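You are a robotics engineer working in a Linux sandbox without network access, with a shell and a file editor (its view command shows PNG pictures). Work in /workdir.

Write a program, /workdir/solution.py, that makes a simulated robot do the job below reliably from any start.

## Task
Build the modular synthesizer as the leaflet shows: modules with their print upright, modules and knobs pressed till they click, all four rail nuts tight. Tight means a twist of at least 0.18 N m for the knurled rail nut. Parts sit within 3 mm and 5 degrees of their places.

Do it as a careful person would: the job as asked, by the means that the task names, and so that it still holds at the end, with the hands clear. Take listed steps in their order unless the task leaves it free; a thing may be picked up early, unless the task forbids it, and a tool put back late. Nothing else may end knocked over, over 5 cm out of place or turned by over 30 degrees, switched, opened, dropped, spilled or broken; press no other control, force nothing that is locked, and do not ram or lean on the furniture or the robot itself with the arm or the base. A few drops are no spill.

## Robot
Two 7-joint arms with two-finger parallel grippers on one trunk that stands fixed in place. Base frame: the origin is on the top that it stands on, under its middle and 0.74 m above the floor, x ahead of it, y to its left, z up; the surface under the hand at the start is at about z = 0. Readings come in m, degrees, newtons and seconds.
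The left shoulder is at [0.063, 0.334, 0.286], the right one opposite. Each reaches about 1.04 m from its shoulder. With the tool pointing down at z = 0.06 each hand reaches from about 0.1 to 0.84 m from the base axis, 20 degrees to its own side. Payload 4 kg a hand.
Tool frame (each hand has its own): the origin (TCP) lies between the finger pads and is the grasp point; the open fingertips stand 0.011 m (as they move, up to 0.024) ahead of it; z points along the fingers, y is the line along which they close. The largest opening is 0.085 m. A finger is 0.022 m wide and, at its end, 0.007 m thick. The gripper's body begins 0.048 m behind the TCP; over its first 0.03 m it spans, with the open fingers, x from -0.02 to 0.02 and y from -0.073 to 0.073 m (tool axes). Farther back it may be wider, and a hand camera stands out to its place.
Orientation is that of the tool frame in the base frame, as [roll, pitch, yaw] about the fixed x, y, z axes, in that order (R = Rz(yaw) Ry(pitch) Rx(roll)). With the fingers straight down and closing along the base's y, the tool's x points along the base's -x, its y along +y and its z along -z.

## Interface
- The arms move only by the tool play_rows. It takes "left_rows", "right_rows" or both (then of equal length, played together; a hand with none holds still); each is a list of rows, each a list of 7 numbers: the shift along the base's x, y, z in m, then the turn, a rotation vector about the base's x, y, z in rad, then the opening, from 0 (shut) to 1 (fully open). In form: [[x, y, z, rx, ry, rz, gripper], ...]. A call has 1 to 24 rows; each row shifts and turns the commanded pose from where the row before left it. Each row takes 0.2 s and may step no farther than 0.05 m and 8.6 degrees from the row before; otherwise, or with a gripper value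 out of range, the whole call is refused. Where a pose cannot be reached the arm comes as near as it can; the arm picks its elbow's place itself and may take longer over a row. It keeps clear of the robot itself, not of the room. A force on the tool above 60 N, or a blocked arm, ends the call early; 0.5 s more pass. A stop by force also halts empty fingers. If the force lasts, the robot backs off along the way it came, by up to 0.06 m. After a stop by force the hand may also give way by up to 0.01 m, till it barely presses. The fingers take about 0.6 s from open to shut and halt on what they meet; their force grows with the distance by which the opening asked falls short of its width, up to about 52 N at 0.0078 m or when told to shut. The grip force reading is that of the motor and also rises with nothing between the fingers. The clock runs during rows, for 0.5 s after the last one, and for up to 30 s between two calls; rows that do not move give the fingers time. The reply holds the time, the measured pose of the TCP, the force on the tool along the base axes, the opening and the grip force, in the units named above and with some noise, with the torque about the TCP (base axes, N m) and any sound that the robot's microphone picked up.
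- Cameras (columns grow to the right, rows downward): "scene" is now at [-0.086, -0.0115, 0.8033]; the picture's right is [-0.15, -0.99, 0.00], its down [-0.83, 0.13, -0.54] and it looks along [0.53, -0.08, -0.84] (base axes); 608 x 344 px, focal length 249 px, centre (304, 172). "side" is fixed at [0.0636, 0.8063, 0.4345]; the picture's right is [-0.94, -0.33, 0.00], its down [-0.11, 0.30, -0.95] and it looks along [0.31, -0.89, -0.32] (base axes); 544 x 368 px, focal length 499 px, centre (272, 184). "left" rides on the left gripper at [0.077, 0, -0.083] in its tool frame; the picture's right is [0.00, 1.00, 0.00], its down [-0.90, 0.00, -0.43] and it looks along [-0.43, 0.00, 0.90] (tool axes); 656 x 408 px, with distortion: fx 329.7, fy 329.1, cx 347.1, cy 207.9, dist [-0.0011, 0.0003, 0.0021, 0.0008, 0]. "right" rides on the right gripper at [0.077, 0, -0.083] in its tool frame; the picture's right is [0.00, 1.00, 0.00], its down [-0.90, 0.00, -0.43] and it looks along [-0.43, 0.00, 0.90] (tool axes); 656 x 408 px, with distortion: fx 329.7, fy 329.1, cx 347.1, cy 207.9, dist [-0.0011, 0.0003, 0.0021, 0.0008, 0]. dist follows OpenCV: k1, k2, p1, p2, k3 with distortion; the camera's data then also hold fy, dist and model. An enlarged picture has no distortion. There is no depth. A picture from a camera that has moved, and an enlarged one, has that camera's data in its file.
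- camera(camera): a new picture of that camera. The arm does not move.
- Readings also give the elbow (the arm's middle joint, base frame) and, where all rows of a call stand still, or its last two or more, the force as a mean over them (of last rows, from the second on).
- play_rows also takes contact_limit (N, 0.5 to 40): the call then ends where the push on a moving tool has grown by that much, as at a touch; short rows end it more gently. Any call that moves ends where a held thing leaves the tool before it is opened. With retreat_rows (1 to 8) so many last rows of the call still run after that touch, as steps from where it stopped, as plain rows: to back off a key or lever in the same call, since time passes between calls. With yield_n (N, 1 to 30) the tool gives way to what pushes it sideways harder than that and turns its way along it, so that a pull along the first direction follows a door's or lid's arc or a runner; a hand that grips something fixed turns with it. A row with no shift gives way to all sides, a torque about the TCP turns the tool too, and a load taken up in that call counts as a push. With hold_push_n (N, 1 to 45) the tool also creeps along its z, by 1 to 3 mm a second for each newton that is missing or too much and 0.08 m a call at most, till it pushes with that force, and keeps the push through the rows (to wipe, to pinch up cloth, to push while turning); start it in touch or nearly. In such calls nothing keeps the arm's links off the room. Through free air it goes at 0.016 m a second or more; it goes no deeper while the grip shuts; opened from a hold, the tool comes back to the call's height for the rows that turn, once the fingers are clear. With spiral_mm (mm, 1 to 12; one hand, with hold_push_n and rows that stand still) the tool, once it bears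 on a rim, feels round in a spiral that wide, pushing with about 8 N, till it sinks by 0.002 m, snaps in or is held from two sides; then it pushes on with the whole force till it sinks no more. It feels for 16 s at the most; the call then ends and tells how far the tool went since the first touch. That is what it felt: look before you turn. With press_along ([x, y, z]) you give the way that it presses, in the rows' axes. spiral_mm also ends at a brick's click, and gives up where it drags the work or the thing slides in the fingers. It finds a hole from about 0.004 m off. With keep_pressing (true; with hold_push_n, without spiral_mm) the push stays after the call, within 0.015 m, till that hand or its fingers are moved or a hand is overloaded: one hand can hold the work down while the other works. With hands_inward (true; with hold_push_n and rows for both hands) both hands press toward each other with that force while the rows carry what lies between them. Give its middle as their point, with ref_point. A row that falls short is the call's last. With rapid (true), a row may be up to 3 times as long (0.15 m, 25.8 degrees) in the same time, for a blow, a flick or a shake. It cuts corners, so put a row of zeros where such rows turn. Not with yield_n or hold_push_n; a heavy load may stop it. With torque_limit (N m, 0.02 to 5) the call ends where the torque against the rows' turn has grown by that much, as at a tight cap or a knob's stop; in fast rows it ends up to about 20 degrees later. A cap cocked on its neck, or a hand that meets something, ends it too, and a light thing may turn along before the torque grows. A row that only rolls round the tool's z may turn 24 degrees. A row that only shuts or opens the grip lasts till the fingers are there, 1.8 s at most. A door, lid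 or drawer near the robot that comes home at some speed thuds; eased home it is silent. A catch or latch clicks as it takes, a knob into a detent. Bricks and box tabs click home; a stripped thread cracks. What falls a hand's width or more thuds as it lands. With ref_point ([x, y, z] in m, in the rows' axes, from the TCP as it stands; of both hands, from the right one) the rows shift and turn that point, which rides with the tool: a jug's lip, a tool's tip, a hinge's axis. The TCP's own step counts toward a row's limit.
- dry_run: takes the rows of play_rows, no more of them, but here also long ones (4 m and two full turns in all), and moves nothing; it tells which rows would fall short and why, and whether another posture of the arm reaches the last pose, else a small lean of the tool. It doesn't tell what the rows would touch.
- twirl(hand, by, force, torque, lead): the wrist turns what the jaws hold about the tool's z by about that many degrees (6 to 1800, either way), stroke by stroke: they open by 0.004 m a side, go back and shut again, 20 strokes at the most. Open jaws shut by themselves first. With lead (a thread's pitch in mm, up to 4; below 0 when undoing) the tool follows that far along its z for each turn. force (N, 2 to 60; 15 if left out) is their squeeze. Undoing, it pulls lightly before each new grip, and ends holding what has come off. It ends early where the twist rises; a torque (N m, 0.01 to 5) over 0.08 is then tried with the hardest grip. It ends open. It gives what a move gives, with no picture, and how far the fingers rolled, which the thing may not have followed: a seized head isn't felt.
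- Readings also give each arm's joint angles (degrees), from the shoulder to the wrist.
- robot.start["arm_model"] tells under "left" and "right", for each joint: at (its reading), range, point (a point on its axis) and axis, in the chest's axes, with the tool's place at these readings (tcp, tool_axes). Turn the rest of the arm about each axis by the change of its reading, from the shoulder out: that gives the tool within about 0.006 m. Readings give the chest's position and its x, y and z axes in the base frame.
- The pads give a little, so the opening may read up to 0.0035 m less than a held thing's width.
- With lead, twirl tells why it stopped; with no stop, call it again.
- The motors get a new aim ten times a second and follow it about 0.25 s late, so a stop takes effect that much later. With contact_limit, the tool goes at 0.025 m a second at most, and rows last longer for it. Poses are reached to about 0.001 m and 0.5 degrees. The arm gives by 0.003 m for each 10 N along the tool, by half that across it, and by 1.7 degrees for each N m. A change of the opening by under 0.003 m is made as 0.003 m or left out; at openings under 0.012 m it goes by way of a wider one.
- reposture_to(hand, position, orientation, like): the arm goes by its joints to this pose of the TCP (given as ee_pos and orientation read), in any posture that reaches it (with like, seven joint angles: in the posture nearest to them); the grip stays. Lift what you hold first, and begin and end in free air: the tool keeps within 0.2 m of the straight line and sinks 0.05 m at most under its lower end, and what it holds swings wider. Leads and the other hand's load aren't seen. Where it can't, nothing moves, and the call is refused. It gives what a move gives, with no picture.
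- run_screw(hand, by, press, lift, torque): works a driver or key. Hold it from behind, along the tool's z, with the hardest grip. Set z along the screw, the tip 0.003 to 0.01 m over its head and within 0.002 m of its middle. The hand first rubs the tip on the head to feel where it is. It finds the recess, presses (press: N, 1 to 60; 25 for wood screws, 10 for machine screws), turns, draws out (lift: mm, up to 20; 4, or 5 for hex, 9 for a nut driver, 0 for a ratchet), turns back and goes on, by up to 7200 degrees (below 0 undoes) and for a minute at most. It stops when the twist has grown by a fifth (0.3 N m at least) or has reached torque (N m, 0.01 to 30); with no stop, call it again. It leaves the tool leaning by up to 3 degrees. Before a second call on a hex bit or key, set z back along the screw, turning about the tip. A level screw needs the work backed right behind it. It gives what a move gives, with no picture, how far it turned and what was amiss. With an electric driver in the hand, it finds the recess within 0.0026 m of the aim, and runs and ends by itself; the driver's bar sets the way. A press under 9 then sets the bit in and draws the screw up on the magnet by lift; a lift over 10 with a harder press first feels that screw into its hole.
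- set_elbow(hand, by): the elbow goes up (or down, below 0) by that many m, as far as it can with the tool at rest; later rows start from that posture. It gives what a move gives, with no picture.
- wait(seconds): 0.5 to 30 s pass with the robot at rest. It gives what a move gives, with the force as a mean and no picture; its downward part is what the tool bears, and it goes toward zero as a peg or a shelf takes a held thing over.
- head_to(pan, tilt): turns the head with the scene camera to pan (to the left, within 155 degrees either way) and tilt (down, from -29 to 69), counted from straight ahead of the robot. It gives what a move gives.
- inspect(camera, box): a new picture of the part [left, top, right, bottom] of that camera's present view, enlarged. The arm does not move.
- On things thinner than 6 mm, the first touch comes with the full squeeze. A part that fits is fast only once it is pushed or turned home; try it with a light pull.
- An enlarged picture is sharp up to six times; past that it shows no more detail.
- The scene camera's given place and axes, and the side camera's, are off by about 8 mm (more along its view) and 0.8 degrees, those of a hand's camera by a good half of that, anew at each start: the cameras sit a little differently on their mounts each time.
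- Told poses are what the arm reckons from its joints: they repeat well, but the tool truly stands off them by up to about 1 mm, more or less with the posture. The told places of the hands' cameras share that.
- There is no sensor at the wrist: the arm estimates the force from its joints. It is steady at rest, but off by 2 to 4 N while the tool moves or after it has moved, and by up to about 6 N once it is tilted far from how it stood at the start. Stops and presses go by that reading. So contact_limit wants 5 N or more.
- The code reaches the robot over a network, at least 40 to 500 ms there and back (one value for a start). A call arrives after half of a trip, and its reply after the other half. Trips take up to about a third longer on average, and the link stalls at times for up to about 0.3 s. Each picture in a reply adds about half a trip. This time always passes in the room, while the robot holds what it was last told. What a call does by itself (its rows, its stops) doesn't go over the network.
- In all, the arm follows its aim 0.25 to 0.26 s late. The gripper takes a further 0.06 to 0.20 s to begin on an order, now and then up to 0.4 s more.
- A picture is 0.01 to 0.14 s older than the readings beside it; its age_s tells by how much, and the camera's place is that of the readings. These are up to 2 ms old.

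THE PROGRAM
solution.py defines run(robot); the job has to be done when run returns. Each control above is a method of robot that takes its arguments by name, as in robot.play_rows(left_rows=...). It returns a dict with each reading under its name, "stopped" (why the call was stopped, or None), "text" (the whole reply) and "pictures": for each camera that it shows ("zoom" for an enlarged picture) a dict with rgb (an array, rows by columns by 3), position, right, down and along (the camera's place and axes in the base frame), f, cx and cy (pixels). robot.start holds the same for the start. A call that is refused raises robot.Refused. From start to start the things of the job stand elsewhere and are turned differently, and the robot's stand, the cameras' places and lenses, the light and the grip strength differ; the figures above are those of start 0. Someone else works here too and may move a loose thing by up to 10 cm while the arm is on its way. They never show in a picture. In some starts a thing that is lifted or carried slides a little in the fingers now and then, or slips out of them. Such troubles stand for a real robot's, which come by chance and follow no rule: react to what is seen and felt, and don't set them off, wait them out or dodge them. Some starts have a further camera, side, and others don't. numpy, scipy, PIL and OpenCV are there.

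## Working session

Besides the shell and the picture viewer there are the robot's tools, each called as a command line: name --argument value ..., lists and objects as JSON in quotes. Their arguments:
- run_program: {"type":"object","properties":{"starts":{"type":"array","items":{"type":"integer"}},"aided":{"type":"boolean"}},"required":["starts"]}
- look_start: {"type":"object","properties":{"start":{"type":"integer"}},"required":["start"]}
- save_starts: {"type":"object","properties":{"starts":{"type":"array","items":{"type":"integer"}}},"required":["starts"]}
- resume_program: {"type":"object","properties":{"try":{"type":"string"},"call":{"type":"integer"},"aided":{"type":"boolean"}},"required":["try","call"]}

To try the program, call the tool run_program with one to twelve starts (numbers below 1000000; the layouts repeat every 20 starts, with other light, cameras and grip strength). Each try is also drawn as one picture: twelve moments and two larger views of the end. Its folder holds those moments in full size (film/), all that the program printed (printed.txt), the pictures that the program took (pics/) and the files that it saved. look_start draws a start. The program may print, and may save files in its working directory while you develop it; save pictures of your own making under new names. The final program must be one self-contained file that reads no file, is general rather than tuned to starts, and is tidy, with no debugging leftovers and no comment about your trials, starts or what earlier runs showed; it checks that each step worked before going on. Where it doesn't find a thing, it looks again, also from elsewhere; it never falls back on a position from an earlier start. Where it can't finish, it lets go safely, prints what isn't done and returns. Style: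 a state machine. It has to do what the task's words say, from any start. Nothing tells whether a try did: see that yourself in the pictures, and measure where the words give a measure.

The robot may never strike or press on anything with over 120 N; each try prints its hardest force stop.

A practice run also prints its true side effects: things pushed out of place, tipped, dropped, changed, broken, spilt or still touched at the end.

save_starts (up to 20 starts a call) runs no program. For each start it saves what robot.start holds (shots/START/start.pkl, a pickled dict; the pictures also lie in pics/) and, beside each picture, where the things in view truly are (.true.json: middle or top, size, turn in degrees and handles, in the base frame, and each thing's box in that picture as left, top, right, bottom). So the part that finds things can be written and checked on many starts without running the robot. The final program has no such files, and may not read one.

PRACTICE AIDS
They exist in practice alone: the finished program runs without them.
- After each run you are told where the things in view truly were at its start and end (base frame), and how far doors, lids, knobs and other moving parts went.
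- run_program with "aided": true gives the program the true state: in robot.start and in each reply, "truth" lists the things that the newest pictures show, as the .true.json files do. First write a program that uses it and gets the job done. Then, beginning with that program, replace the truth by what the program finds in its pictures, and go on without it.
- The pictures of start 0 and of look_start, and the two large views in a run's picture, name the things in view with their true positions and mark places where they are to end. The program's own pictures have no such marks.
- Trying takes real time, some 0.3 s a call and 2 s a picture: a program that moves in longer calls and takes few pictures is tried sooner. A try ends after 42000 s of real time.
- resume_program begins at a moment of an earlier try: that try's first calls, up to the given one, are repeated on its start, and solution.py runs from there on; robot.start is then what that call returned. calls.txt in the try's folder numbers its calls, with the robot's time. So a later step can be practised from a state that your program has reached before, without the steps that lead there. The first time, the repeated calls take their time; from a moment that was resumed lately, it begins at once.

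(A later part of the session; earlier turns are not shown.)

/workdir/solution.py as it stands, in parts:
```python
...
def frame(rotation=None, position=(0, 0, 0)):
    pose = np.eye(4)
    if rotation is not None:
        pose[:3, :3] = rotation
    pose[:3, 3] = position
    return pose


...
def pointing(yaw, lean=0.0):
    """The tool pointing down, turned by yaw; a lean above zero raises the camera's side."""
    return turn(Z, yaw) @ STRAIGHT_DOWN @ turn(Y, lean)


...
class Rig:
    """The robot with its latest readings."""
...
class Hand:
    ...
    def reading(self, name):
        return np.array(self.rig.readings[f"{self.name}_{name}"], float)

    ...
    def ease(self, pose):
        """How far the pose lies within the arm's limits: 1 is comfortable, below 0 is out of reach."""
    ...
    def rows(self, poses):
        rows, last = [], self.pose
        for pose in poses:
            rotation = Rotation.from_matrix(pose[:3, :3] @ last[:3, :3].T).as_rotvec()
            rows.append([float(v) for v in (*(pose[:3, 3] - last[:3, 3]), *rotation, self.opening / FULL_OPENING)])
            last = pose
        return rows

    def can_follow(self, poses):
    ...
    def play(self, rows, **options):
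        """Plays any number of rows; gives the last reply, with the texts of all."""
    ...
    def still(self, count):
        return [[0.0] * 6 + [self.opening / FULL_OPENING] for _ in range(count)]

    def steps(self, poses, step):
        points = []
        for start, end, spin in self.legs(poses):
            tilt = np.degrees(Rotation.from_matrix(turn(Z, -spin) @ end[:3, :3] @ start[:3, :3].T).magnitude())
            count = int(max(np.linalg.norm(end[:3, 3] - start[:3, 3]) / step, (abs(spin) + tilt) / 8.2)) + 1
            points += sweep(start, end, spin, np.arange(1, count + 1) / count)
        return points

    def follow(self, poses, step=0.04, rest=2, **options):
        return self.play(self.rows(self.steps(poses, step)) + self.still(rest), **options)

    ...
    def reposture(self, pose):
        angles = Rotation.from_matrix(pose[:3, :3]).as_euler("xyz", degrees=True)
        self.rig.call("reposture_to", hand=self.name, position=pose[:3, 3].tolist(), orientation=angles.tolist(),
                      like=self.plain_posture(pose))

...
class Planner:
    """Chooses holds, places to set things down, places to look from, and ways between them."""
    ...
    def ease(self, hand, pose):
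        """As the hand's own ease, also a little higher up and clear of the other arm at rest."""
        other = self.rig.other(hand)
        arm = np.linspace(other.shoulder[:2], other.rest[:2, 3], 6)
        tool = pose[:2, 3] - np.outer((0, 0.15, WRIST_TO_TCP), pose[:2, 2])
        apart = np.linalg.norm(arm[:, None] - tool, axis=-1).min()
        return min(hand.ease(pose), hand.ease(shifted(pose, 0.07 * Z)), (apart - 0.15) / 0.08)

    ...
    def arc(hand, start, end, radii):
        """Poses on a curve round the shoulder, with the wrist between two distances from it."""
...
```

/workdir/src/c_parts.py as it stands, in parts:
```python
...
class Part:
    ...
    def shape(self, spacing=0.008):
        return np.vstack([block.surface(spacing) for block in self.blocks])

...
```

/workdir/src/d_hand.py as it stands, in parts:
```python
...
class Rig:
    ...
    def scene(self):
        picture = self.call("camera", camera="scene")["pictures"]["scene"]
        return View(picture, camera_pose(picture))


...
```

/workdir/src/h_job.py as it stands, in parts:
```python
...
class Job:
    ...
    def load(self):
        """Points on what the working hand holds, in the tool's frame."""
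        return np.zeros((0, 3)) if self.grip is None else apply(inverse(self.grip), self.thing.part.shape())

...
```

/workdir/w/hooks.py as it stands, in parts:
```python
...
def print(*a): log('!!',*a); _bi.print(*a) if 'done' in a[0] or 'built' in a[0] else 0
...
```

```bash
cd /workdir; for s in 49 50 45; do echo == $s; grep -n -B7 -A3 -e 'no way there' -e 'passed its limit' runs/017_start$s/log.txt | grep -v -e take_in -e RECOVER| cut -c1-210 | head -42; done
```

```text
== 49
271-   [422 t866.6] r set_e0 {} p[544.2 -662.7 151.6] o[-179.9, 0.1, 90.0] F[0.1, -1.3, 0.6] w0.0853  [array([-24,  45,  19,  68, 165, -68, -45], dtype=int32)]
272-    measure v[418, 423] rail nut [550.2 -705.4 13.4] yaw -177.28 tilt 90.16 share 0.81 (5.0s)
273-PLAN [423 t867 real 1902] 
274-    grasp right cost 14.0 direct False lean -12 yaw 93 
275-APPROACH [423 t867 real 1904] 
276-   [424 t874.3] r set_e0 {} p[544.2 -662.7 151.7] o[-179.9, 0.1, 90.0] F[0.2, -1.6, 0.7] w0.0853  [array([-24,  45,  19,  68, 165, -68, -45], dtype=int32)]
277-   [425] dry: right hand would fall short: row 2 (row 2: joint 7 at its end (1 is at the shoulder); short by 0.016 m and 25.0 degrees; another posture of the arm reaches the last pose)
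278:!! approach: the right hand has no way there
280-   [427 t877.3] r set_e0 {} p[544.4 -662.6 201.7] o[-179.9, 0.1, 90.0] F[-0.3, -0.2, 1.3] w0.0853  [array([-22,  43,  25,  63, 162, -76, -44], dtype=int32)]
281-   [430 t880.6] r set_e0 {} p[541.4 -690.4 205.7] o[-179.9, -10.0, 90.1] F[1.3, -1.2, 0.8] w0.0853  [array([-35,  50,  14,  48, 161, -90, -43], dtype=int32)]
--
289-   [440 t893.5] r set_e0 {} p[545.7 -662.6 145.2] o[179.8, -0.1, 90.0] F[0.8, 3.2, -1.7] w0.0853  [array([-25,  46,  19,  68, 164, -67, -45], dtype=int32)]
290-    measure v[436, 441] rail nut [550.1 -705.8 12.9] yaw -177.31 tilt 90.42 share 0.86 (5.1s)
291-PLAN [441 t894 real 1944] 
292-    grasp right cost 18.1 direct False lean -12 yaw 93 (4.4s)
293-APPROACH [441 t894 real 1949] 
294-   [442 t904.4] r set_e0 {} p[545.7 -662.6 145.2] o[179.8, -0.1, 90.0] F[0.8, 3.0, -1.5] w0.0853  [array([-25,  46,  19,  68, 164, -67, -45], dtype=int32)]
295-   [443] dry: right hand would fall short: row 2 (row 2: joint 7 at its end (1 is at the shoulder); short by 0.015 m and 25.0 degrees; another posture of the arm reaches the last pose)
296:!! approach: the right hand has no way there
298-   [445 t907.4] r set_e0 {} p[545.7 -662.1 195.6] o[179.8, -0.1, 90.0] F[-0.6, -0.5, 0.0] w0.0853  [array([-22,  44,  26,  64, 161, -75, -43], dtype=int32)]
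299-   [448 t910.7] r set_e0 {} p[543.4 -690.5 205.4] o[-179.9, -9.8, 90.1] F[-0.8, 0.8, 0.1] w0.0853  [array([-35,  50,  14,  47, 161, -90, -43], dtype=int32)]
--
328-TIGHTEN [491 t1096 real 2493] 
329-   [495 t1167.4] r twirl0 {'by': 990.0, 'torque': 0.38, 'lead': 1.0} p[301.4 -366.2 93.7] o[-179.8, 0.1, 25.1] F[-1.4, 0.0, -0.5] w0.038 the twist at the wrist rose to the torque asked for ['fingers rolled:
330-CHECK [495 t1167 real 2770] 
331-    refine case v497 [358.8 -224.9 11.7] yaw -89.29 tilt 0.29 moved [-0.4 -0.0 0.1] yaw -0.05 share 0.85 doubt 0.14 
332-    shows_fitted v498 lower right rail nut True [-0.1 -0.2 0.0][ 0.  0. -0.] share 0.84 
333-CHOOSE [498 t1169 real 2774] r elbow 0.65 j[ 61  28  96 135 144 -53 -96]
334-FIND [498 t1169 real 2774] rail nut [497.9 -690.0 20.0]
335:   REFUSED reposture_to was refused: it found no way there; nothing moved
336:!! find: reposture_to was refused: it found no way there; nothing moved
338-CHOOSE [500 t1172 real 2777] r elbow 0.65 j[  74   27  114  127  152  -67 -101]
339-FIND [500 t1172 real 2777] rail nut [207.5 337.3 9.0]
340-   [502 t1187.4] r repos0 {} p[301.7 -367.5 219.5] o[-179.9, 0.2, 25.1] F[-0.5, 1.5, 0.3] w0.038  [array([ -4,  -2,   4, 126,   0,  55,  33], dtype=int32)]
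341:   [506 t1195.3] l play_24 {} p[255.9 477.3 150.5] o[-175.3, -24.3, -69.0] F[-2.4, 1.1, 3.7] w0.0856 stopped in row 20 (left hand): the force on the tool passed its limit at 76 N (the readings are from afte
342:!! find: the left hand was stopped: stopped in row 20 (left hand): the force on the tool passed its limit at 76 N (the readings are from after the stop); the commanded pose is now the measured one
344-   [507 t1196.8] l play_4 {} p[252.3 475.3 199.1] o[-176.1, -24.4, -69.1] F[-2.0, 0.4, -2.8] w0.0853  ['stops so far: 1, the hardest at 76 N']
345-   [509 t1198.8] l play_5 {} p[248.6 499.6 189.2] o[179.9, -10.0, -68.2] F[-1.2, -0.7, -0.3] w0.0853  ['stops so far: 1, the hardest at 76 N']
--
741-   [843 t2129.5] r play_5 {} p[218.6 -441.4 64.4] o[-180.0, -23.7, 179.4] F[-1.3, -1.6, 0.5] w0.0188  ['stops so far: 1, the hardest at 76 N']
742-STAGE [843 t2130 real 5033] 
743-    in_hand v844 [-0.7 -0.2 -0.0][ 0.  0. -0.] share 0.94 
== 50
614-PLAN [940 t2333 real 5403] 
615-    grasp right cost 36.8 direct False lean 60 yaw 92 (14.7s)
616-APPROACH [940 t2333 real 5418] 
617-   [941] dry: right hand would fall short: row 3 (row 3: the arm would meet the robot's body; short by 0.264 m and 0.0 degrees; no clear posture reaches the last pose from here; it doe
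618-   [942] dry: right hand would fall short: row 4 (row 4: the arm would meet the robot's body; short by 0.264 m and 0.0 degrees; no clear posture reaches the last pose from here; it doe
619-   [943] dry: right hand would fall short: row 4 (row 4: the arm would meet the robot's body; short by 0.264 m and 0.0 degrees; no clear posture reaches the last pose from here; it doe
620-   [944] dry: right hand would fall short: row 4 (row 4: the arm would meet the robot's body; short by 0.264 m and 0.0 degrees; no clear posture reaches the last pose from here; it doe
621:!! approach: the right hand has no way there
624-CHOOSE [948 t2359 real 5447] r elbow 0.70 j[  41    5    1  124    4   59 -161]
--
629-PLAN [955 t2368 real 5466] 
630-    grasp right cost 42.6 direct False lean 60 yaw 91 (5.4s)
631-APPROACH [955 t2368 real 5471] 
632-   [956] dry: right hand would fall short: row 3 (row 3: the arm would meet the robot's body; short by 0.276 m and 0.0 degrees; no clear posture reaches the last pose from here; it doe
633-   [957] dry: right hand would fall short: row 4 (row 4: the arm would meet the robot's body; short by 0.272 m and 0.0 degrees; no clear posture reaches the last pose from here; it doe
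634-   [958] dry: right hand would fall short: row 4 (row 4: the arm would meet the robot's body; short by 0.272 m and 0.0 degrees; no clear posture reaches the last pose from here; it doe
635-   [959] dry: right hand would fall short: row 4 (row 4: the arm would meet the robot's body; short by 0.272 m and 0.0 degrees; no clear posture reaches the last pose from here; it doe
636:!! approach: the right hand has no way there
639-CHOOSE [963 t2383 real 5488] r elbow 0.70 j[  50    4   11  125    3   59 -161]
--
644-PLAN [970 t2392 real 5506] 
645-    grasp right cost 44.7 direct False lean 60 yaw 91 (4.7s)
646-APPROACH [970 t2392 real 5510] 
647-   [971] dry: right hand would fall short: row 3 (row 3: the arm would meet the robot's body; short by 0.262 m and 0.0 degrees; no clear posture reaches the last pose from here; it doe
648-   [972] dry: right hand would fall short: row 4 (row 4: the arm would meet the robot's body; short by 0.264 m and 0.0 degrees; no clear posture reaches the last pose from here; it doe
649-   [973] dry: right hand would fall short: row 4 (row 4: the arm would meet the robot's body; short by 0.264 m and 0.0 degrees; no clear posture reaches the last pose from here; it doe
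650-   [974] dry: right hand would fall short: row 4 (row 4: the arm would meet the robot's body; short by 0.264 m and 0.0 degrees; no clear posture reaches the last pose from here; it doe
651:!! approach: the right hand has no way there
654-CHOOSE [978 t2406 real 5526] r elbow 0.71 j[  52    3   12  126    3   59 -161]
--
676-PLAN [1002 t2447 real 5591] 
677-    grasp right cost 48.7 direct False lean 60 yaw 91 (4.6s)
678-APPROACH [1002 t2447 real 5595] 
679-   [1003] dry: right hand would fall short: row 3 (row 3: the arm would meet the robot's body; short by 0.263 m and 0.0 degrees; no clear posture reaches the last pose from here; it doe
680-   [1004] dry: right hand would fall short: row 4 (row 4: the arm would meet the robot's body; short by 0.264 m and 0.0 degrees; no clear posture reaches the last pose from here; it doe
681-   [1005] dry: right hand would fall short: row 4 (row 4: the arm would meet the robot's body; short by 0.264 m and 0.0 degrees; no clear posture reaches the last pose from here; it doe
682-   [1006] dry: right hand would fall short: row 4 (row 4: the arm would meet the robot's body; short by 0.264 m and 0.0 degrees; no clear posture reaches the last pose from here; it doe
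683:!! approach: the right hand has no way there
686-CHOOSE [1010 t2462 real 5612] r elbow 0.70 j[  51    4   12  125    2   59 -160]
--
699-PLAN [1025 t2487 real 5655] 
700-    grasp right cost 54.6 direct False lean 60 yaw 92 (5.4s)
== 45
692-STAGE [1036 t2402 real 6194] 
693-    in_hand v1037 [-0.1 -0.2 -0.0][-0. -0. -0.] share 0.95 
694-   [1038 t2403.9] r set_e0 {} p[217.7 -362.5 64.8] o[-179.9, -24.2, -166.3] F[0.9, 2.7, -1.3] w0.0188  [array([   9,   29,   13,  137,    0,   37, -163], dtype=int32)]
695-   [1039] dry: right hand would fall short: row 3, 4, 5, 6 (row 3: joint 4 at its end (1 is at the shoulder); short by 0.001 m and 3.0 degrees; another posture of the arm reaches the la
696-   [1040] dry: right hand would fall short: row 3, 4, 5, 6 (row 3: joint 4 at its end (1 is at the shoulder); short by 0.001 m and 3.0 degrees; another posture of the arm reaches the la
697-   [1041] dry: right hand would fall short: row 2, 3, 4, 5 (row 2: joint 4, 7 at its end (1 is at the shoulder); short by 0.011 m and 20.0 degrees; another posture of the arm reaches th
698-   [1042] dry: right hand would fall short: row 3, 4, 5, 6, 7 (row 3: joint 4 at its end (1 is at the shoulder); short by 0.001 m and 7.0 degrees; another posture of the arm reaches the
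699:!! stage: the right hand has no way there
701-STAGE [1043 t2406 real 6208] 
702-    in_hand v1044 [-0.0 0.0 0.0][0. 0. 0.] share 0.91 
703-   [1045 t2408.2] r set_e0 {} p[217.4 -362.3 104.9] o[-179.9, -24.2, -166.3] F[0.6, 3.2, -1.5] w0.0188  [array([  14,   22,   19,  135,    0,   46, -162], dtype=int32)]
704-   [1046] dry: right hand would fall short: row 3, 4, 5 (row 3: joint 4 at its end (1 is at the shoulder); short by 0.045 m and 94.0 degrees; another posture of the arm reaches the last
705-   [1047] dry: right hand would fall short: row 3, 4, 5 (row 3: joint 4 at its end (1 is at the shoulder); short by 0.045 m and 94.0 degrees; another posture of the arm reaches the last
706-   [1048] dry: right hand would fall short: row 1, 2, 3, 4 (row 1: joint 4 at its end (1 is at the shoulder); short by 0.009 m and 14.0 degrees; another posture of the arm reaches the l
707-   [1049] dry: right hand would fall short: row 2, 3, 4, 5, 6 (row 2: joint 4 at its end (1 is at the shoulder); short by 0.001 m and 6.0 degrees; another posture of the arm reaches the
708:!! stage: the right hand has no way there
710-STAGE [1050 t2411 real 6220] 
711-    in_hand v1051 [-0.0 0.0 0.0][-0. -0.  0.] share 0.91 
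712-   [1052 t2412.6] r set_e0 {} p[217.7 -362.2 145.1] o[-180.0, -24.2, -166.3] F[0.9, 1.7, -0.9] w0.0188  [array([  16,   15,   20,  132,    2,   56, -163], dtype=int32)]
713-   [1053] dry: right hand would fall short: row 3, 4, 5 (row 3: joint 4 at its end (1 is at the shoulder); short by 0.046 m and 87.0 degrees; another posture of the arm reaches the last
714-   [1054] dry: right hand would fall short: row 3, 4, 5 (row 3: joint 4 at its end (1 is at the shoulder); short by 0.046 m and 87.0 degrees; another posture of the arm reaches the last
715-   [1055] dry: right hand would fall short: row 1, 2, 3, 4 (row 1: joint 4 at its end (1 is at the shoulder); short by 0.004 m and 6.0 degrees; another posture of the arm reaches the la
716-   [1056] dry: right hand would fall short: row 3, 4, 5, 6 (row 3: joint 4 at its end (1 is at the shoulder); short by 0.029 m and 93.0 degrees; another posture of the arm reaches the l
717:!! stage: the right hand has no way there
719-STAGE [1057 t2415 real 6233] 
720-    in_hand v1058 [0.0 -0.0 0.0][-0. -0.  0.] share 0.94 
721-   [1059 t2416.9] r set_e0 {} p[217.8 -362.8 185.3] o[-180.0, -24.2, -166.3] F[0.4, 1.3, -0.5] w0.0188  [array([  17,    9,   20,  128,    4,   65, -165], dtype=int32)]
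722-   [1060] dry: right hand would fall short: row 3, 4 (row 3: joint 4 at its end (1 is at the shoulder); short by 0.048 m and 79.0 degrees; another posture of the arm reaches the last po
723-   [1061] dry: right hand would fall short: row 3, 4 (row 3: joint 4 at its end (1 is at the shoulder); short by 0.048 m and 79.0 degrees; another posture of the arm reaches the last po
724-   [1062] dry: right hand would fall short: row 2, 3, 4 (row 2: joint 4 at its end (1 is at the shoulder); short by 0.071 m and 93.0 degrees; another posture of the arm reaches the last
725-   [1063] dry: right hand would fall short: row 3, 4, 5, 6 (row 3: joint 4 at its end (1 is at the shoulder); short by 0.035 m and 86.0 degrees; another posture of the arm reaches the l
726:!! stage: the right hand has no way there
728-STAGE [1064 t2420 real 6244] 
729-    in_hand v1065 [-0.0 -0.0 0.0][-0. -0.  0.] share 0.91 
730-   [1066] dry: right hand would fall short: row 3, 4 (row 3: joint 4 at its end (1 is at the shoulder); short by 0.05 m and 70.0 degrees; another posture of the arm reaches the last pos
731-   [1067] dry: right hand would fall short: row 3, 4 (row 3: joint 4 at its end (1 is at the shoulder); short by 0.05 m and 70.0 degrees; another posture of the arm reaches the last pos
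732-   [1068] dry: right hand would fall short: row 2, 3, 4 (row 2: joint 4 at its end (1 is at the shoulder); short by 0.069 m and 83.0 degrees; another posture of the arm reaches the last
733-   [1069] dry: right hand would fall short: row 3, 4, 5, 6 (row 3: joint 4 at its end (1 is at the shoulder); short by 0.041 m and 77.0 degrees; another posture of the arm reaches the l
734:!! stage: the right hand has no way there
736-   [1070 t2426.6] r play_24 {'contact_limit': 14} p[217.5 -362.3 128.9] o[180.0, -24.3, -166.3] F[0.0, 2.2, 0.2] w0.0188  
737-   [1071 t2432.1] r play_24 {'contact_limit': 14} p[217.5 -362.8 32.6] o[-179.9, -24.2, -166.3] F[0.9, 4.5, -0.6] w0.0188  
```

```bash
cd /workdir; head -c 1200 runs/017_start48/calls.txt; echo; python - <<'E'
import pickle,numpy as np
s=pickle.load(open('shots/0/start.pkl','rb'))
for k,v in s['arm_model'].items():
    print(k, v if not isinstance(v,dict) else '')
    if isinstance(v,dict):
        for a,b in v.items(): print('  ',a,np.round(b,4).tolist() if not isinstance(b,str) else b)
E
grep -n -e 'j\[' -e 'array(' runs/017_start49/log.txt | sed -n 8,26p | cut -c1-200
```

```text
1 0.2 s dry_run
2 5.8 s play_rows
3 7.7 s play_rows
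4 9.3 s play_rows
5 13.9 s reposture_to
6 14.1 s dry_run
7 19.6 s play_rows
8 21.6 s play_rows
9 22.8 s head_to
10 23.1 s camera
11 24.4 s dry_run
12 29.3 s play_rows
13 29.6 s inspect
14 30.7 s dry_run
15 34.4 s play_rows
16 34.6 s inspect
17 35.2 s dry_run
18 37.1 s play_rows
19 37.4 s inspect
20 38.0 s dry_run
21 42.2 s play_rows
22 42.4 s inspect
23 43.2 s dry_run
24 47.4 s play_rows
25 48.7 s set_elbow
26 48.9 s inspect
27 51.2 s set_elbow
28 51.5 s dry_run
29 53.6 s play_rows
30 53.8 s inspect
31 54.8 s dry_run
32 59.9 s play_rows
33 60.1 s dry_run
34 65.1 s play_rows
35 65.3 s inspect
36 66.4 s dry_run
37 69.9 s play_rows
38 70.2 s inspect
39 70.8 s dry_run
40 72.7 s play_rows
41 73.0 s inspect
42 73.7 s dry_run
43 77.8 s play_rows
44 78.0 s inspect
45 78.9 s dry_run
46 83.0 s play_rows
47 84.5 s set_elbow
48 84.7 s inspect
49 85.5 s dry_run
50 87.5 s play_rows
51 87.7 s inspect
52 88.8 s dry_run
53 92.9 s play_rows
54 93.2 s inspect
55 93.5 s dry_run
56 96.7 s play_rows
57 97.7 s set_elbow
58 97.9 s inspect
59 99.1 s set_elbow
60 99.3 s dry_run
61 101.2 s play_rows
62 101.5 s inspect
63 101.8 s dry_run
64 104.8 s play_rows
left 
   at [35.45, 32.23, -12.68, 51.16, 6.79, 97.19, 134.63]
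   range [[-175.0, 175.0], [-126.0, 126.0], [-175.0, 175.0], [2.0, 145.0], [-175.0, 175.0], [-117.0, 117.0], [-175.0, 175.0]]
   point [[0.06, 0.33, -0.1283], [0.0631, 0.3344, 0.0], [0.1582, 0.2745, 0.178], [0.245, 0.205, 0.3567], [0.3857, 0.0535, 0.3836], [0.4594, -0.0214, 0.3968], [0.4593, -0.0215, 0.2294]]
   axis [[0.0, 0.0, -1.0], [0.58, 0.8146, 0.0], [0.4344, -0.3093, 0.8459], [0.7171, 0.687, -0.117], [0.6969, -0.7061, 0.1252], [0.7117, 0.7025, 0.0003], [0.0002, 0.0002, -1.0]]
12:   [50 t82.9] l set_e0 {} p[354.7 -278.0 166.7] o[180.0, 0.4, 90.0] F[-0.7, 0.9, -0.9] w0.0853  [array([  69,   59,   21,   36,  -18,   86, -147], dtype=int32)]
13:   [52 t84.8] l set_e0 {} p[354.7 -278.0 166.8] o[180.0, 0.4, 90.0] F[-0.7, 1.0, -0.9] w0.0853  [array([  69,   59,   21,   36,  -18,   86, -147], dtype=int32)]
14:   [55 t88.4] l set_e0 {} p[359.7 -166.8 166.1] o[-179.9, -0.1, 90.0] F[0.2, 0.9, -0.1] w0.0853  [array([  62,   43,    7,   68,   -5,   68, -145], dtype=int32)]
17:   [65 t104.7] r set_e0 {} p[453.2 108.8 266.3] o[-179.9, -21.8, 0.0] F[0.8, -0.1, 0.6] w0.0853  [array([ 47,  32, -17,  75,  31,  65, -72], dtype=int32)]
18:   [78 t129.6] r set_e0 {} p[213.5 -550.5 266.6] o[179.9, -22.1, -0.3] F[1.0, 0.7, 1.6] w0.0853  [array([-37, -10,  36, 126, -17,  56,  83], dtype=int32)]
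19:   [80 t130.9] r set_e0 {} p[213.4 -550.4 266.6] o[179.9, -22.2, -0.3] F[1.0, 0.4, 1.8] w0.0853  [array([-37, -10,  36, 126, -17,  56,  83], dtype=int32)]
20:   [83 t134.9] r set_e0 {} p[454.2 -550.2 265.4] o[-180.0, -21.8, 0.1] F[0.4, 0.5, 0.6] w0.0853  [array([-21,  10,  19, 107, -24,  48,  54], dtype=int32)]
21:   [85 t136.3] r set_e0 {} p[454.2 -550.2 265.4] o[-180.0, -21.8, 0.1] F[0.4, 0.7, 0.6] w0.0853  [array([-21,  10,  19, 107, -24,  48,  54], dtype=int32)]
22:   [88 t140.0] r set_e0 {} p[404.1 -780.6 266.5] o[-179.9, -22.1, 0.1] F[-0.7, 1.7, -1.5] w0.0853  [array([-49,  30,  22,  79, -34,  67,  80], dtype=int32)]
23:   [90 t141.4] r set_e0 {} p[404.1 -780.6 266.4] o[-179.9, -22.1, 0.1] F[-0.8, 1.7, -1.5] w0.0853  [array([-49,  30,  22,  79, -34,  67,  80], dtype=int32)]
24:   [93 t145.3] r set_e0 {} p[204.4 -780.6 266.8] o[-179.9, -22.1, 0.2] F[3.4, 1.6, 0.5] w0.0853  [array([-69,  23,  24,  90, -33,  72, 104], dtype=int32)]
32:CHOOSE [94 t145 real 257] r elbow 0.67 j[-69  23  24  90 -33  72 104]
34:   [95 t168.2] r set_e0 {} p[204.4 -780.5 266.8] o[-179.9, -22.1, 0.2] F[3.3, 1.5, 0.7] w0.0853  [array([-69,  23,  24,  90, -33,  72, 104], dtype=int32)]
35:   [99 t177.5] r set_e0 {} p[430.8 -2.7 212.5] o[179.8, -14.8, -0.2] F[1.1, 2.2, 1.7] w0.0853  [array([ 64,  24,  22,  97,   1,  49, -45], dtype=int32)]
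41:   [102 t181.6] r set_e0 {} p[430.8 -2.7 212.5] o[179.8, -14.8, -0.2] F[1.0, 2.0, 1.7] w0.0853  [array([ 64,  24,  22,  97,   1,  49, -45], dtype=int32)]
42:   [105 t187.2] r set_e0 {} p[485.3 -5.1 97.8] o[-179.8, 0.2, -90.1] F[0.7, 0.6, -0.5] w0.0853  [array([  49,   43,   20,   85,  -17,   54, -113], dtype=int32)]
47:   [114 t201.0] r set_e0 {} p[485.4 -4.5 103.6] o[180.0, 0.0, -90.1] F[0.1, 2.2, -2.7] w0.0081  [array([  41,   42,    7,   84,   -6,   54, -122], dtype=int32)]
62:CHOOSE [130 t222 real 395] r elbow 0.68 j[  41   19    9  116   -4   43 -118]
69:   [138 t236.3] r set_e0 {} p[288.2 84.2 98.2] o[180.0, 0.0, 46.5] F[-0.9, 2.0, -0.3] w0.0847  [array([ 48,  37, -20,  97,  16,  47, -29], dtype=int32)]Traceback (most recent call last):
  File "<stdin>", line 6, in <module>
    return _wrapfunc(a, 'round', decimals=decimals, out=out)
    return _wrapit(obj, method, *args, **kwds)
    result = getattr(arr, method)(*args, **kwds)
numpy._core._exceptions._UFuncOutputCastingError: Cannot cast ufunc 'multiply' output from dtype('float64') to dtype('bool') with casting rule 'same_kind'
```

```bash
cd /workdir; cat > w/x_ik.py <<'E'

import pickle as _pk
def run(robot):
    rig=Rig(robot); data=[]; rng=np.random.default_rng(int(abs(robot.start['left_ee_pos'][1])*1e4))
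    call=rig.call
    def logged(control,**a):
        before={k:v for k,v in rig.readings.items() if k not in('pictures','truth','text')}
        try: r=call(control,**a)
        except Trouble as e:
            data.append((control,a,before,str(e))); raise
        data.append((control,a,before,{k:v for k,v in r.items() if k not in('pictures','truth')})); return r
    rig.call=logged
    for h in rig.hands:
        try: h.reposture(frame(pointing(180+50*h.side),(0.32,0.62*h.side,0.28)))
        except Trouble as e: print(e)
    for h in rig.hands:
        for k in range(26):
            while True:
                p=frame(pointing(rng.uniform(0,360),rng.choice([0,0,0,rng.uniform(-35,45)])),(rng.uniform(.15,.5),h.side*rng.uniform(-.1,.62),rng.uniform(.17,.27)))
                if h.ease(p)>.3: break
            radii=[None,(0.33,0.6),(0.42,0.6)][k%3]
            way=[p] if radii is None else Planner.arc(h,h.pose,p,radii)+[p]
            st=h.steps(way,0.04)
            if min(h.ease(q) for q in st)<0 or max(q[0,3] for q in st)>.52: continue
            h.can_follow(way)
            if k%2:
                for i in range(0,len(st),6): h.play(h.rows(st[i:i+6])+h.still(2))
            else: h.follow(way)
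            if k%5==0: h.play(h.still(12))
            j=h.reading('joint angles')
            try:
                if abs(j[2])>50 or j[1]<-15 or j[5]<0: h.reposture(h.pose)
                elif abs(j[2])>18 and k%2: rig.call('set_elbow',hand=h.name,by=0.2)
            except Trouble as e: print(e)
        try: h.reposture(frame(pointing(180+50*h.side),(0.32,0.62*h.side,0.28)))
        except Trouble as e: print(e)
    _pk.dump((robot.start['arm_model'],data),open('ik.pkl','wb'))
E
cat src/[a-z]_*.py w/x_ik.py > solution.py; python -m py_compile solution.py; rm -rf __pycache__; python - <<'E'
import pickle
s=pickle.load(open('/workdir/shots/0/start.pkl','rb'))
print(s['arm_model']['right']); print({k:v for k,v in s['arm_model']['left'].items() if k not in('at','range','point','axis')})
E
```

```text
{'at': [-19.73, 20.85, 21.52, 88.33, -7.83, 72.29, -137.49], 'range': [[-175.0, 175.0], [-126.0, 126.0], [-175.0, 175.0], [2.0, 145.0], [-175.0, 175.0], [-117.0, 117.0], [-175.0, 175.0]], 'point': [[0.06, -0.33, -0.1283], [0.0582, -0.3351, 0.0], [0.1265, -0.3663, 0.1966], [0.201, -0.3868, 0.3924], [0.3518, -0.5157, 0.3283], [0.4265, -0.5836, 0.2961], [0.4266, -0.5836, 0.1287]], 'axis': [[0.0, 0.0, 1.0], [0.3376, 0.9413, 0.0], [-0.335, 0.1201, -0.9345], [0.6368, 0.7599, -0.1306], [-0.704, 0.642, 0.3037], [0.6737, 0.739, -0.0007], [0.0001, 0.0009, 1.0]], 'slides': [False, False, False, False, False, False, False], 'tcp': [0.4266, -0.5838, -0.0134], 'tool_axes': [[-1.0, -0.0027, 0.0001], [-0.0027, 1.0, -0.0009], [-0.0001, -0.0009, -1.0]]}
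{'slides': [False, False, False, False, False, False, False], 'tcp': [0.4593, -0.0215, 0.0873], 'tool_axes': [[-1.0, 0.0001, -0.0002], [0.0001, 1.0, 0.0002], [0.0002, 0.0002, -1.0]]}
```

run_program --starts '[0,3]' --aided true

```text
start 0: the program ran to its end; ended at 475 s after 223 calls; force stops 0; side effects: none; picture: runs/018_start0/film.png
truly, at the start (base frame, m): module case middle [0.35, -0.15, 0.046], turned -90.0 degrees; clamp rail middle [0.475, -0.15, 0.017], turned -91.0 degrees; clamp rail middle [0.525, -0.15, 0.017], turned -89.0 degrees; oscillator module middle [0.507, 0.086, 0.035], turned -24.0 degrees; wobbler module middle [0.342, 0.27, 0.035], turned 24.0 degrees; filter module middle [0.482, 0.277, 0.035], turned -138.0 degrees; envelope module middle [0.485, -0.385, 0.035], turned -90.0 degrees; output module middle [0.32, 0.085, 0.035], turned -90.0 degrees; knurled rail nut middle [0.439, -0.452, 0.019], turned -172.0 degrees; knurled rail nut middle [0.457, -0.563, 0.019], turned -95.0 degrees; knurled rail nut middle [0.585, -0.505, 0.019], turned 157.0 degrees; knurled rail nut middle [0.552, -0.576, 0.019], turned 161.0 degrees; module knob middle [0.22, -0.375, 0.009], turned -24.0 degrees; module knob middle [0.332, -0.591, 0.02], turned -1.0 degrees; module knob middle [0.398, -0.458, 0.02], turned 122.0 degrees; module knob middle [0.22, -0.537, 0.009], turned -175.0 degrees
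truly, at the end (base frame, m): module case middle [0.35, -0.15, 0.046], turned -90.0 degrees; clamp rail middle [0.475, -0.15, 0.017], turned -91.0 degrees; clamp rail middle [0.525, -0.15, 0.017], turned -89.0 degrees; oscillator module middle [0.507, 0.086, 0.035], turned -24.0 degrees; wobbler module middle [0.342, 0.27, 0.035], turned 24.0 degrees; filter module middle [0.482, 0.277, 0.035], turned -138.0 degrees; envelope module middle [0.485, -0.385, 0.035], turned -90.0 degrees; output module middle [0.32, 0.085, 0.035], turned -90.0 degrees; knurled rail nut middle [0.439, -0.452, 0.019], turned -172.0 degrees; knurled rail nut middle [0.457, -0.563, 0.019], turned -95.0 degrees; knurled rail nut middle [0.585, -0.505, 0.019], turned 157.0 degrees; knurled rail nut middle [0.552, -0.576, 0.019], turned 161.0 degrees; module knob middle [0.22, -0.375, 0.009], turned -24.0 degrees; module knob middle [0.332, -0.591, 0.02], turned -1.0 degrees; module knob middle [0.398, -0.458, 0.02], turned 122.0 degrees; module knob middle [0.22, -0.537, 0.009], turned -175.0 degrees

start 3: the program ran to its end; ended at 446 s after 199 calls; force stops 0; side effects: cardigan on hanger was pushed out of place; tee on hanger was pushed out of place; dress on hanger was pushed out of place; sweater on hanger was pushed out of place; blouse on hanger was pushed out of place; shirt on hanger was pushed out of place; picture: runs/018_start3/film.png
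truly, at the start (base frame, m): module case middle [0.35, 0.15, 0.046], turned -90.0 degrees; clamp rail middle [0.475, 0.15, 0.017], turned -91.0 degrees; clamp rail middle [0.525, 0.15, 0.017], turned -89.0 degrees; oscillator module middle [0.515, 0.411, 0.035], turned -95.0 degrees; wobbler module middle [0.234, 0.49, 0.035], turned -55.0 degrees; filter module middle [0.428, 0.593, 0.035], turned 104.0 degrees; envelope module middle [0.485, -0.085, 0.035], turned -90.0 degrees; output module middle [0.32, 0.385, 0.035], turned -90.0 degrees; knurled rail nut middle [0.501, -0.309, 0.01], turned 115.0 degrees; knurled rail nut middle [0.557, -0.277, 0.019], turned -45.0 degrees; knurled rail nut middle [0.582, -0.128, 0.019], turned 142.0 degrees; knurled rail nut middle [0.525, -0.15, 0.019], turned -109.0 degrees; module knob middle [0.245, -0.162, 0.02], turned -7.0 degrees; module knob middle [0.2, -0.157, 0.009], turned -76.0 degrees; module knob middle [0.366, -0.102, 0.02], turned -122.0 degrees; module knob middle [0.208, -0.097, 0.009], turned 134.0 degrees
truly, at the end (base frame, m): module case middle [0.35, 0.15, 0.046], turned -90.0 degrees; clamp rail middle [0.475, 0.15, 0.017], turned -91.0 degrees; clamp rail middle [0.525, 0.15, 0.017], turned -89.0 degrees; oscillator module middle [0.515, 0.411, 0.035], turned -95.0 degrees; wobbler module middle [0.234, 0.49, 0.035], turned -55.0 degrees; filter module middle [0.428, 0.593, 0.035], turned 104.0 degrees; envelope module middle [0.485, -0.085, 0.035], turned -90.0 degrees; output module middle [0.32, 0.385, 0.035], turned -90.0 degrees; knurled rail nut middle [0.501, -0.309, 0.01], turned 115.0 degrees; knurled rail nut middle [0.557, -0.277, 0.019], turned -45.0 degrees; knurled rail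 nut middle [0.582, -0.128, 0.019], turned 142.0 degrees; knurled rail nut middle [0.525, -0.15, 0.019], turned -109.0 degrees; module knob middle [0.245, -0.162, 0.02], turned -7.0 degrees; module knob middle [0.2, -0.157, 0.009], turned -76.0 degrees; module knob middle [0.366, -0.102, 0.02], turned -122.0 degrees; module knob middle [0.208, -0.097, 0.009], turned 134.0 degrees
```

```bash
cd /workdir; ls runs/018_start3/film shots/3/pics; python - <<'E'
import cv2,glob,numpy as np
f=sorted(glob.glob('/workdir/runs/018_start3/film/*'))
ims=[cv2.imread(x) for x in (f[0],f[8])]+[cv2.imread(glob.glob('/workdir/shots/%d/pics/*scene.png'%s)[0]) for s in (3,7)]
ims=[cv2.resize(i,(800,int(800*i.shape[0]/i.shape[1]))) for i in ims]
cv2.imwrite('/workdir/w/a.png',np.vstack([np.hstack(ims[:2]),np.hstack(ims[2:])]))
import pickle
for s in range(20):
    st=pickle.load(open('/workdir/shots/%d/start.pkl'%s,'rb')); print(s,np.round(st['left_ee_pos'],2),np.round(st['right_ee_pos'],2),np.int32(st['left_joint angles']),np.int32(st['right_joint angles']),st['head pan, tilt'])
E
```

```text
runs/018_start3/film:
00_0s.png
01_29s.png
02_54s.png
03_79s.png
04_105s.png
05_130s.png
06_164s.png
07_199s.png
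08_249s.png
09_311s.png
10_367s.png
11_446s.png

shots/3/pics:
000_left.json
000_left.png
000_left.true.json
000_right.json
000_right.png
000_right.true.json
000_scene.json
000_scene.png
000_scene.true.json
000_side.json
000_side.png
000_side.true.json
0 [ 0.46 -0.02  0.37] [ 0.43 -0.58  0.27] [ 35  32 -12  51   6  97 134] [ -19   20   21   88   -7   72 -137] [-8.9, 57.6]
1 [ 0.46 -0.    0.37] [ 0.45 -0.44  0.29] [ 38  29  -2  54   1  95 139] [  21   17   50   94  -14   74 -148] [5.7, 52.1]
2 [ 0.46 -0.05  0.37] [ 0.38 -0.45  0.36] [ 46  34   6  45  -3  99 138] [   2    4   25   92   -1   83 -157] [-18.2, 56.0]
3 [0.48 0.26 0.33] [ 0.36 -0.09  0.35] [-25  23 -53  81  19  83 152] [ 25  10 -15  86   2  83 139] [15.4, 59.3]
4 [ 0.54 -0.    0.3 ] [ 0.44 -0.53  0.32] [ 31  40  -7  49   5  90 142] [   0   17   37   85  -10   80 -141] [2.7, 60.7]
5 [ 0.46 -0.04  0.37] [ 0.42 -0.45  0.33] [ 46  33   6  47  -3  98 139] [  24   13   55   92  -11   80 -147] [-15.9, 58.4]
6 [ 0.54 -0.05  0.29] [ 0.21 -0.78  0.3 ] [ 39  44   3  42  -2  92 143] [-46  26  40  79 -17  80 -93] [-10.2, 47.4]
7 [0.42 0.19 0.31] [ 0.45 -0.11  0.29] [-10  14 -39  92   9  76 149] [  8  23 -32  83  12  76 138] [29.2, 61.3]
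8 [0.46 0.03 0.37] [ 0.35 -0.29  0.35] [ 34  26  -4  60   1  93 141] [110 -32  65 102  29  91 131] [-8.7, 62.2]
9 [ 0.54 -0.09  0.28] [ 0.17 -0.66  0.32] [ 32  51 -29  34  23  96 130] [ -40    6   34   98   -3   76 -104] [-17.4, 58.1]
10 [0.48 0.25 0.28] [ 0.44 -0.12  0.28] [-18  23 -40  89  15  73 154] [  3  23 -36  88  13  73 138] [4.4, 62.5]
11 [ 0.46 -0.02  0.37] [ 0.39 -0.43  0.35] [ 42  31   2  51  -1  96 139] [  53   19   95   96  -19   86 -136] [-11.9, 58.8]
12 [ 0.46 -0.06  0.37] [ 0.4  -0.49  0.36] [ 49  35  13  44  -7 100 139] [   9    8   41   88   -5   84 -148] [-0.9, 60.3]
13 [ 0.54 -0.    0.31] [ 0.41 -0.48  0.36] [ 28  41 -16  46  10  93 140] [  19   11   53   88   -9   85 -145] [-8.4, 48.6]
14 [ 0.46 -0.01  0.37] [ 0.39 -0.49  0.32] [ 42  29   4  54  -2  96 141] [   1    8   33   96   -4   76 -147] [-10.9, 58.6]
15 [0.36 0.28 0.33] [ 0.44 -0.14  0.31] [118 -35  69 104  32  90 126] [  0  20 -39  85  13  78 140] [19.3, 59.8]
16 [ 0.46 -0.06  0.37] [ 0.41 -0.58  0.29] [ 47  36   6  43  -3 100 137] [ -20   18   20   88   -6   74 -137] [-10.4, 57.3]
17 [ 0.46 -0.06  0.37] [ 0.37 -0.51  0.37] [ 47  35   8  45  -5  99 138] [  -3    5   30   90   -2   84 -145] [-17.3, 56.3]
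18 [ 0.46 -0.03  0.37] [ 0.41 -0.58  0.31] [ 47  32  13  50  -7  97 142] [ -19   17   23   86   -7   77 -137] [-22.3, 57.3]
19 [ 0.46 -0.03  0.37] [ 0.39 -0.48  0.34] [ 43  32   2  49  -1  98 138] [   1    6   29   93   -3   80 -151] [-20.6, 57.6]
```

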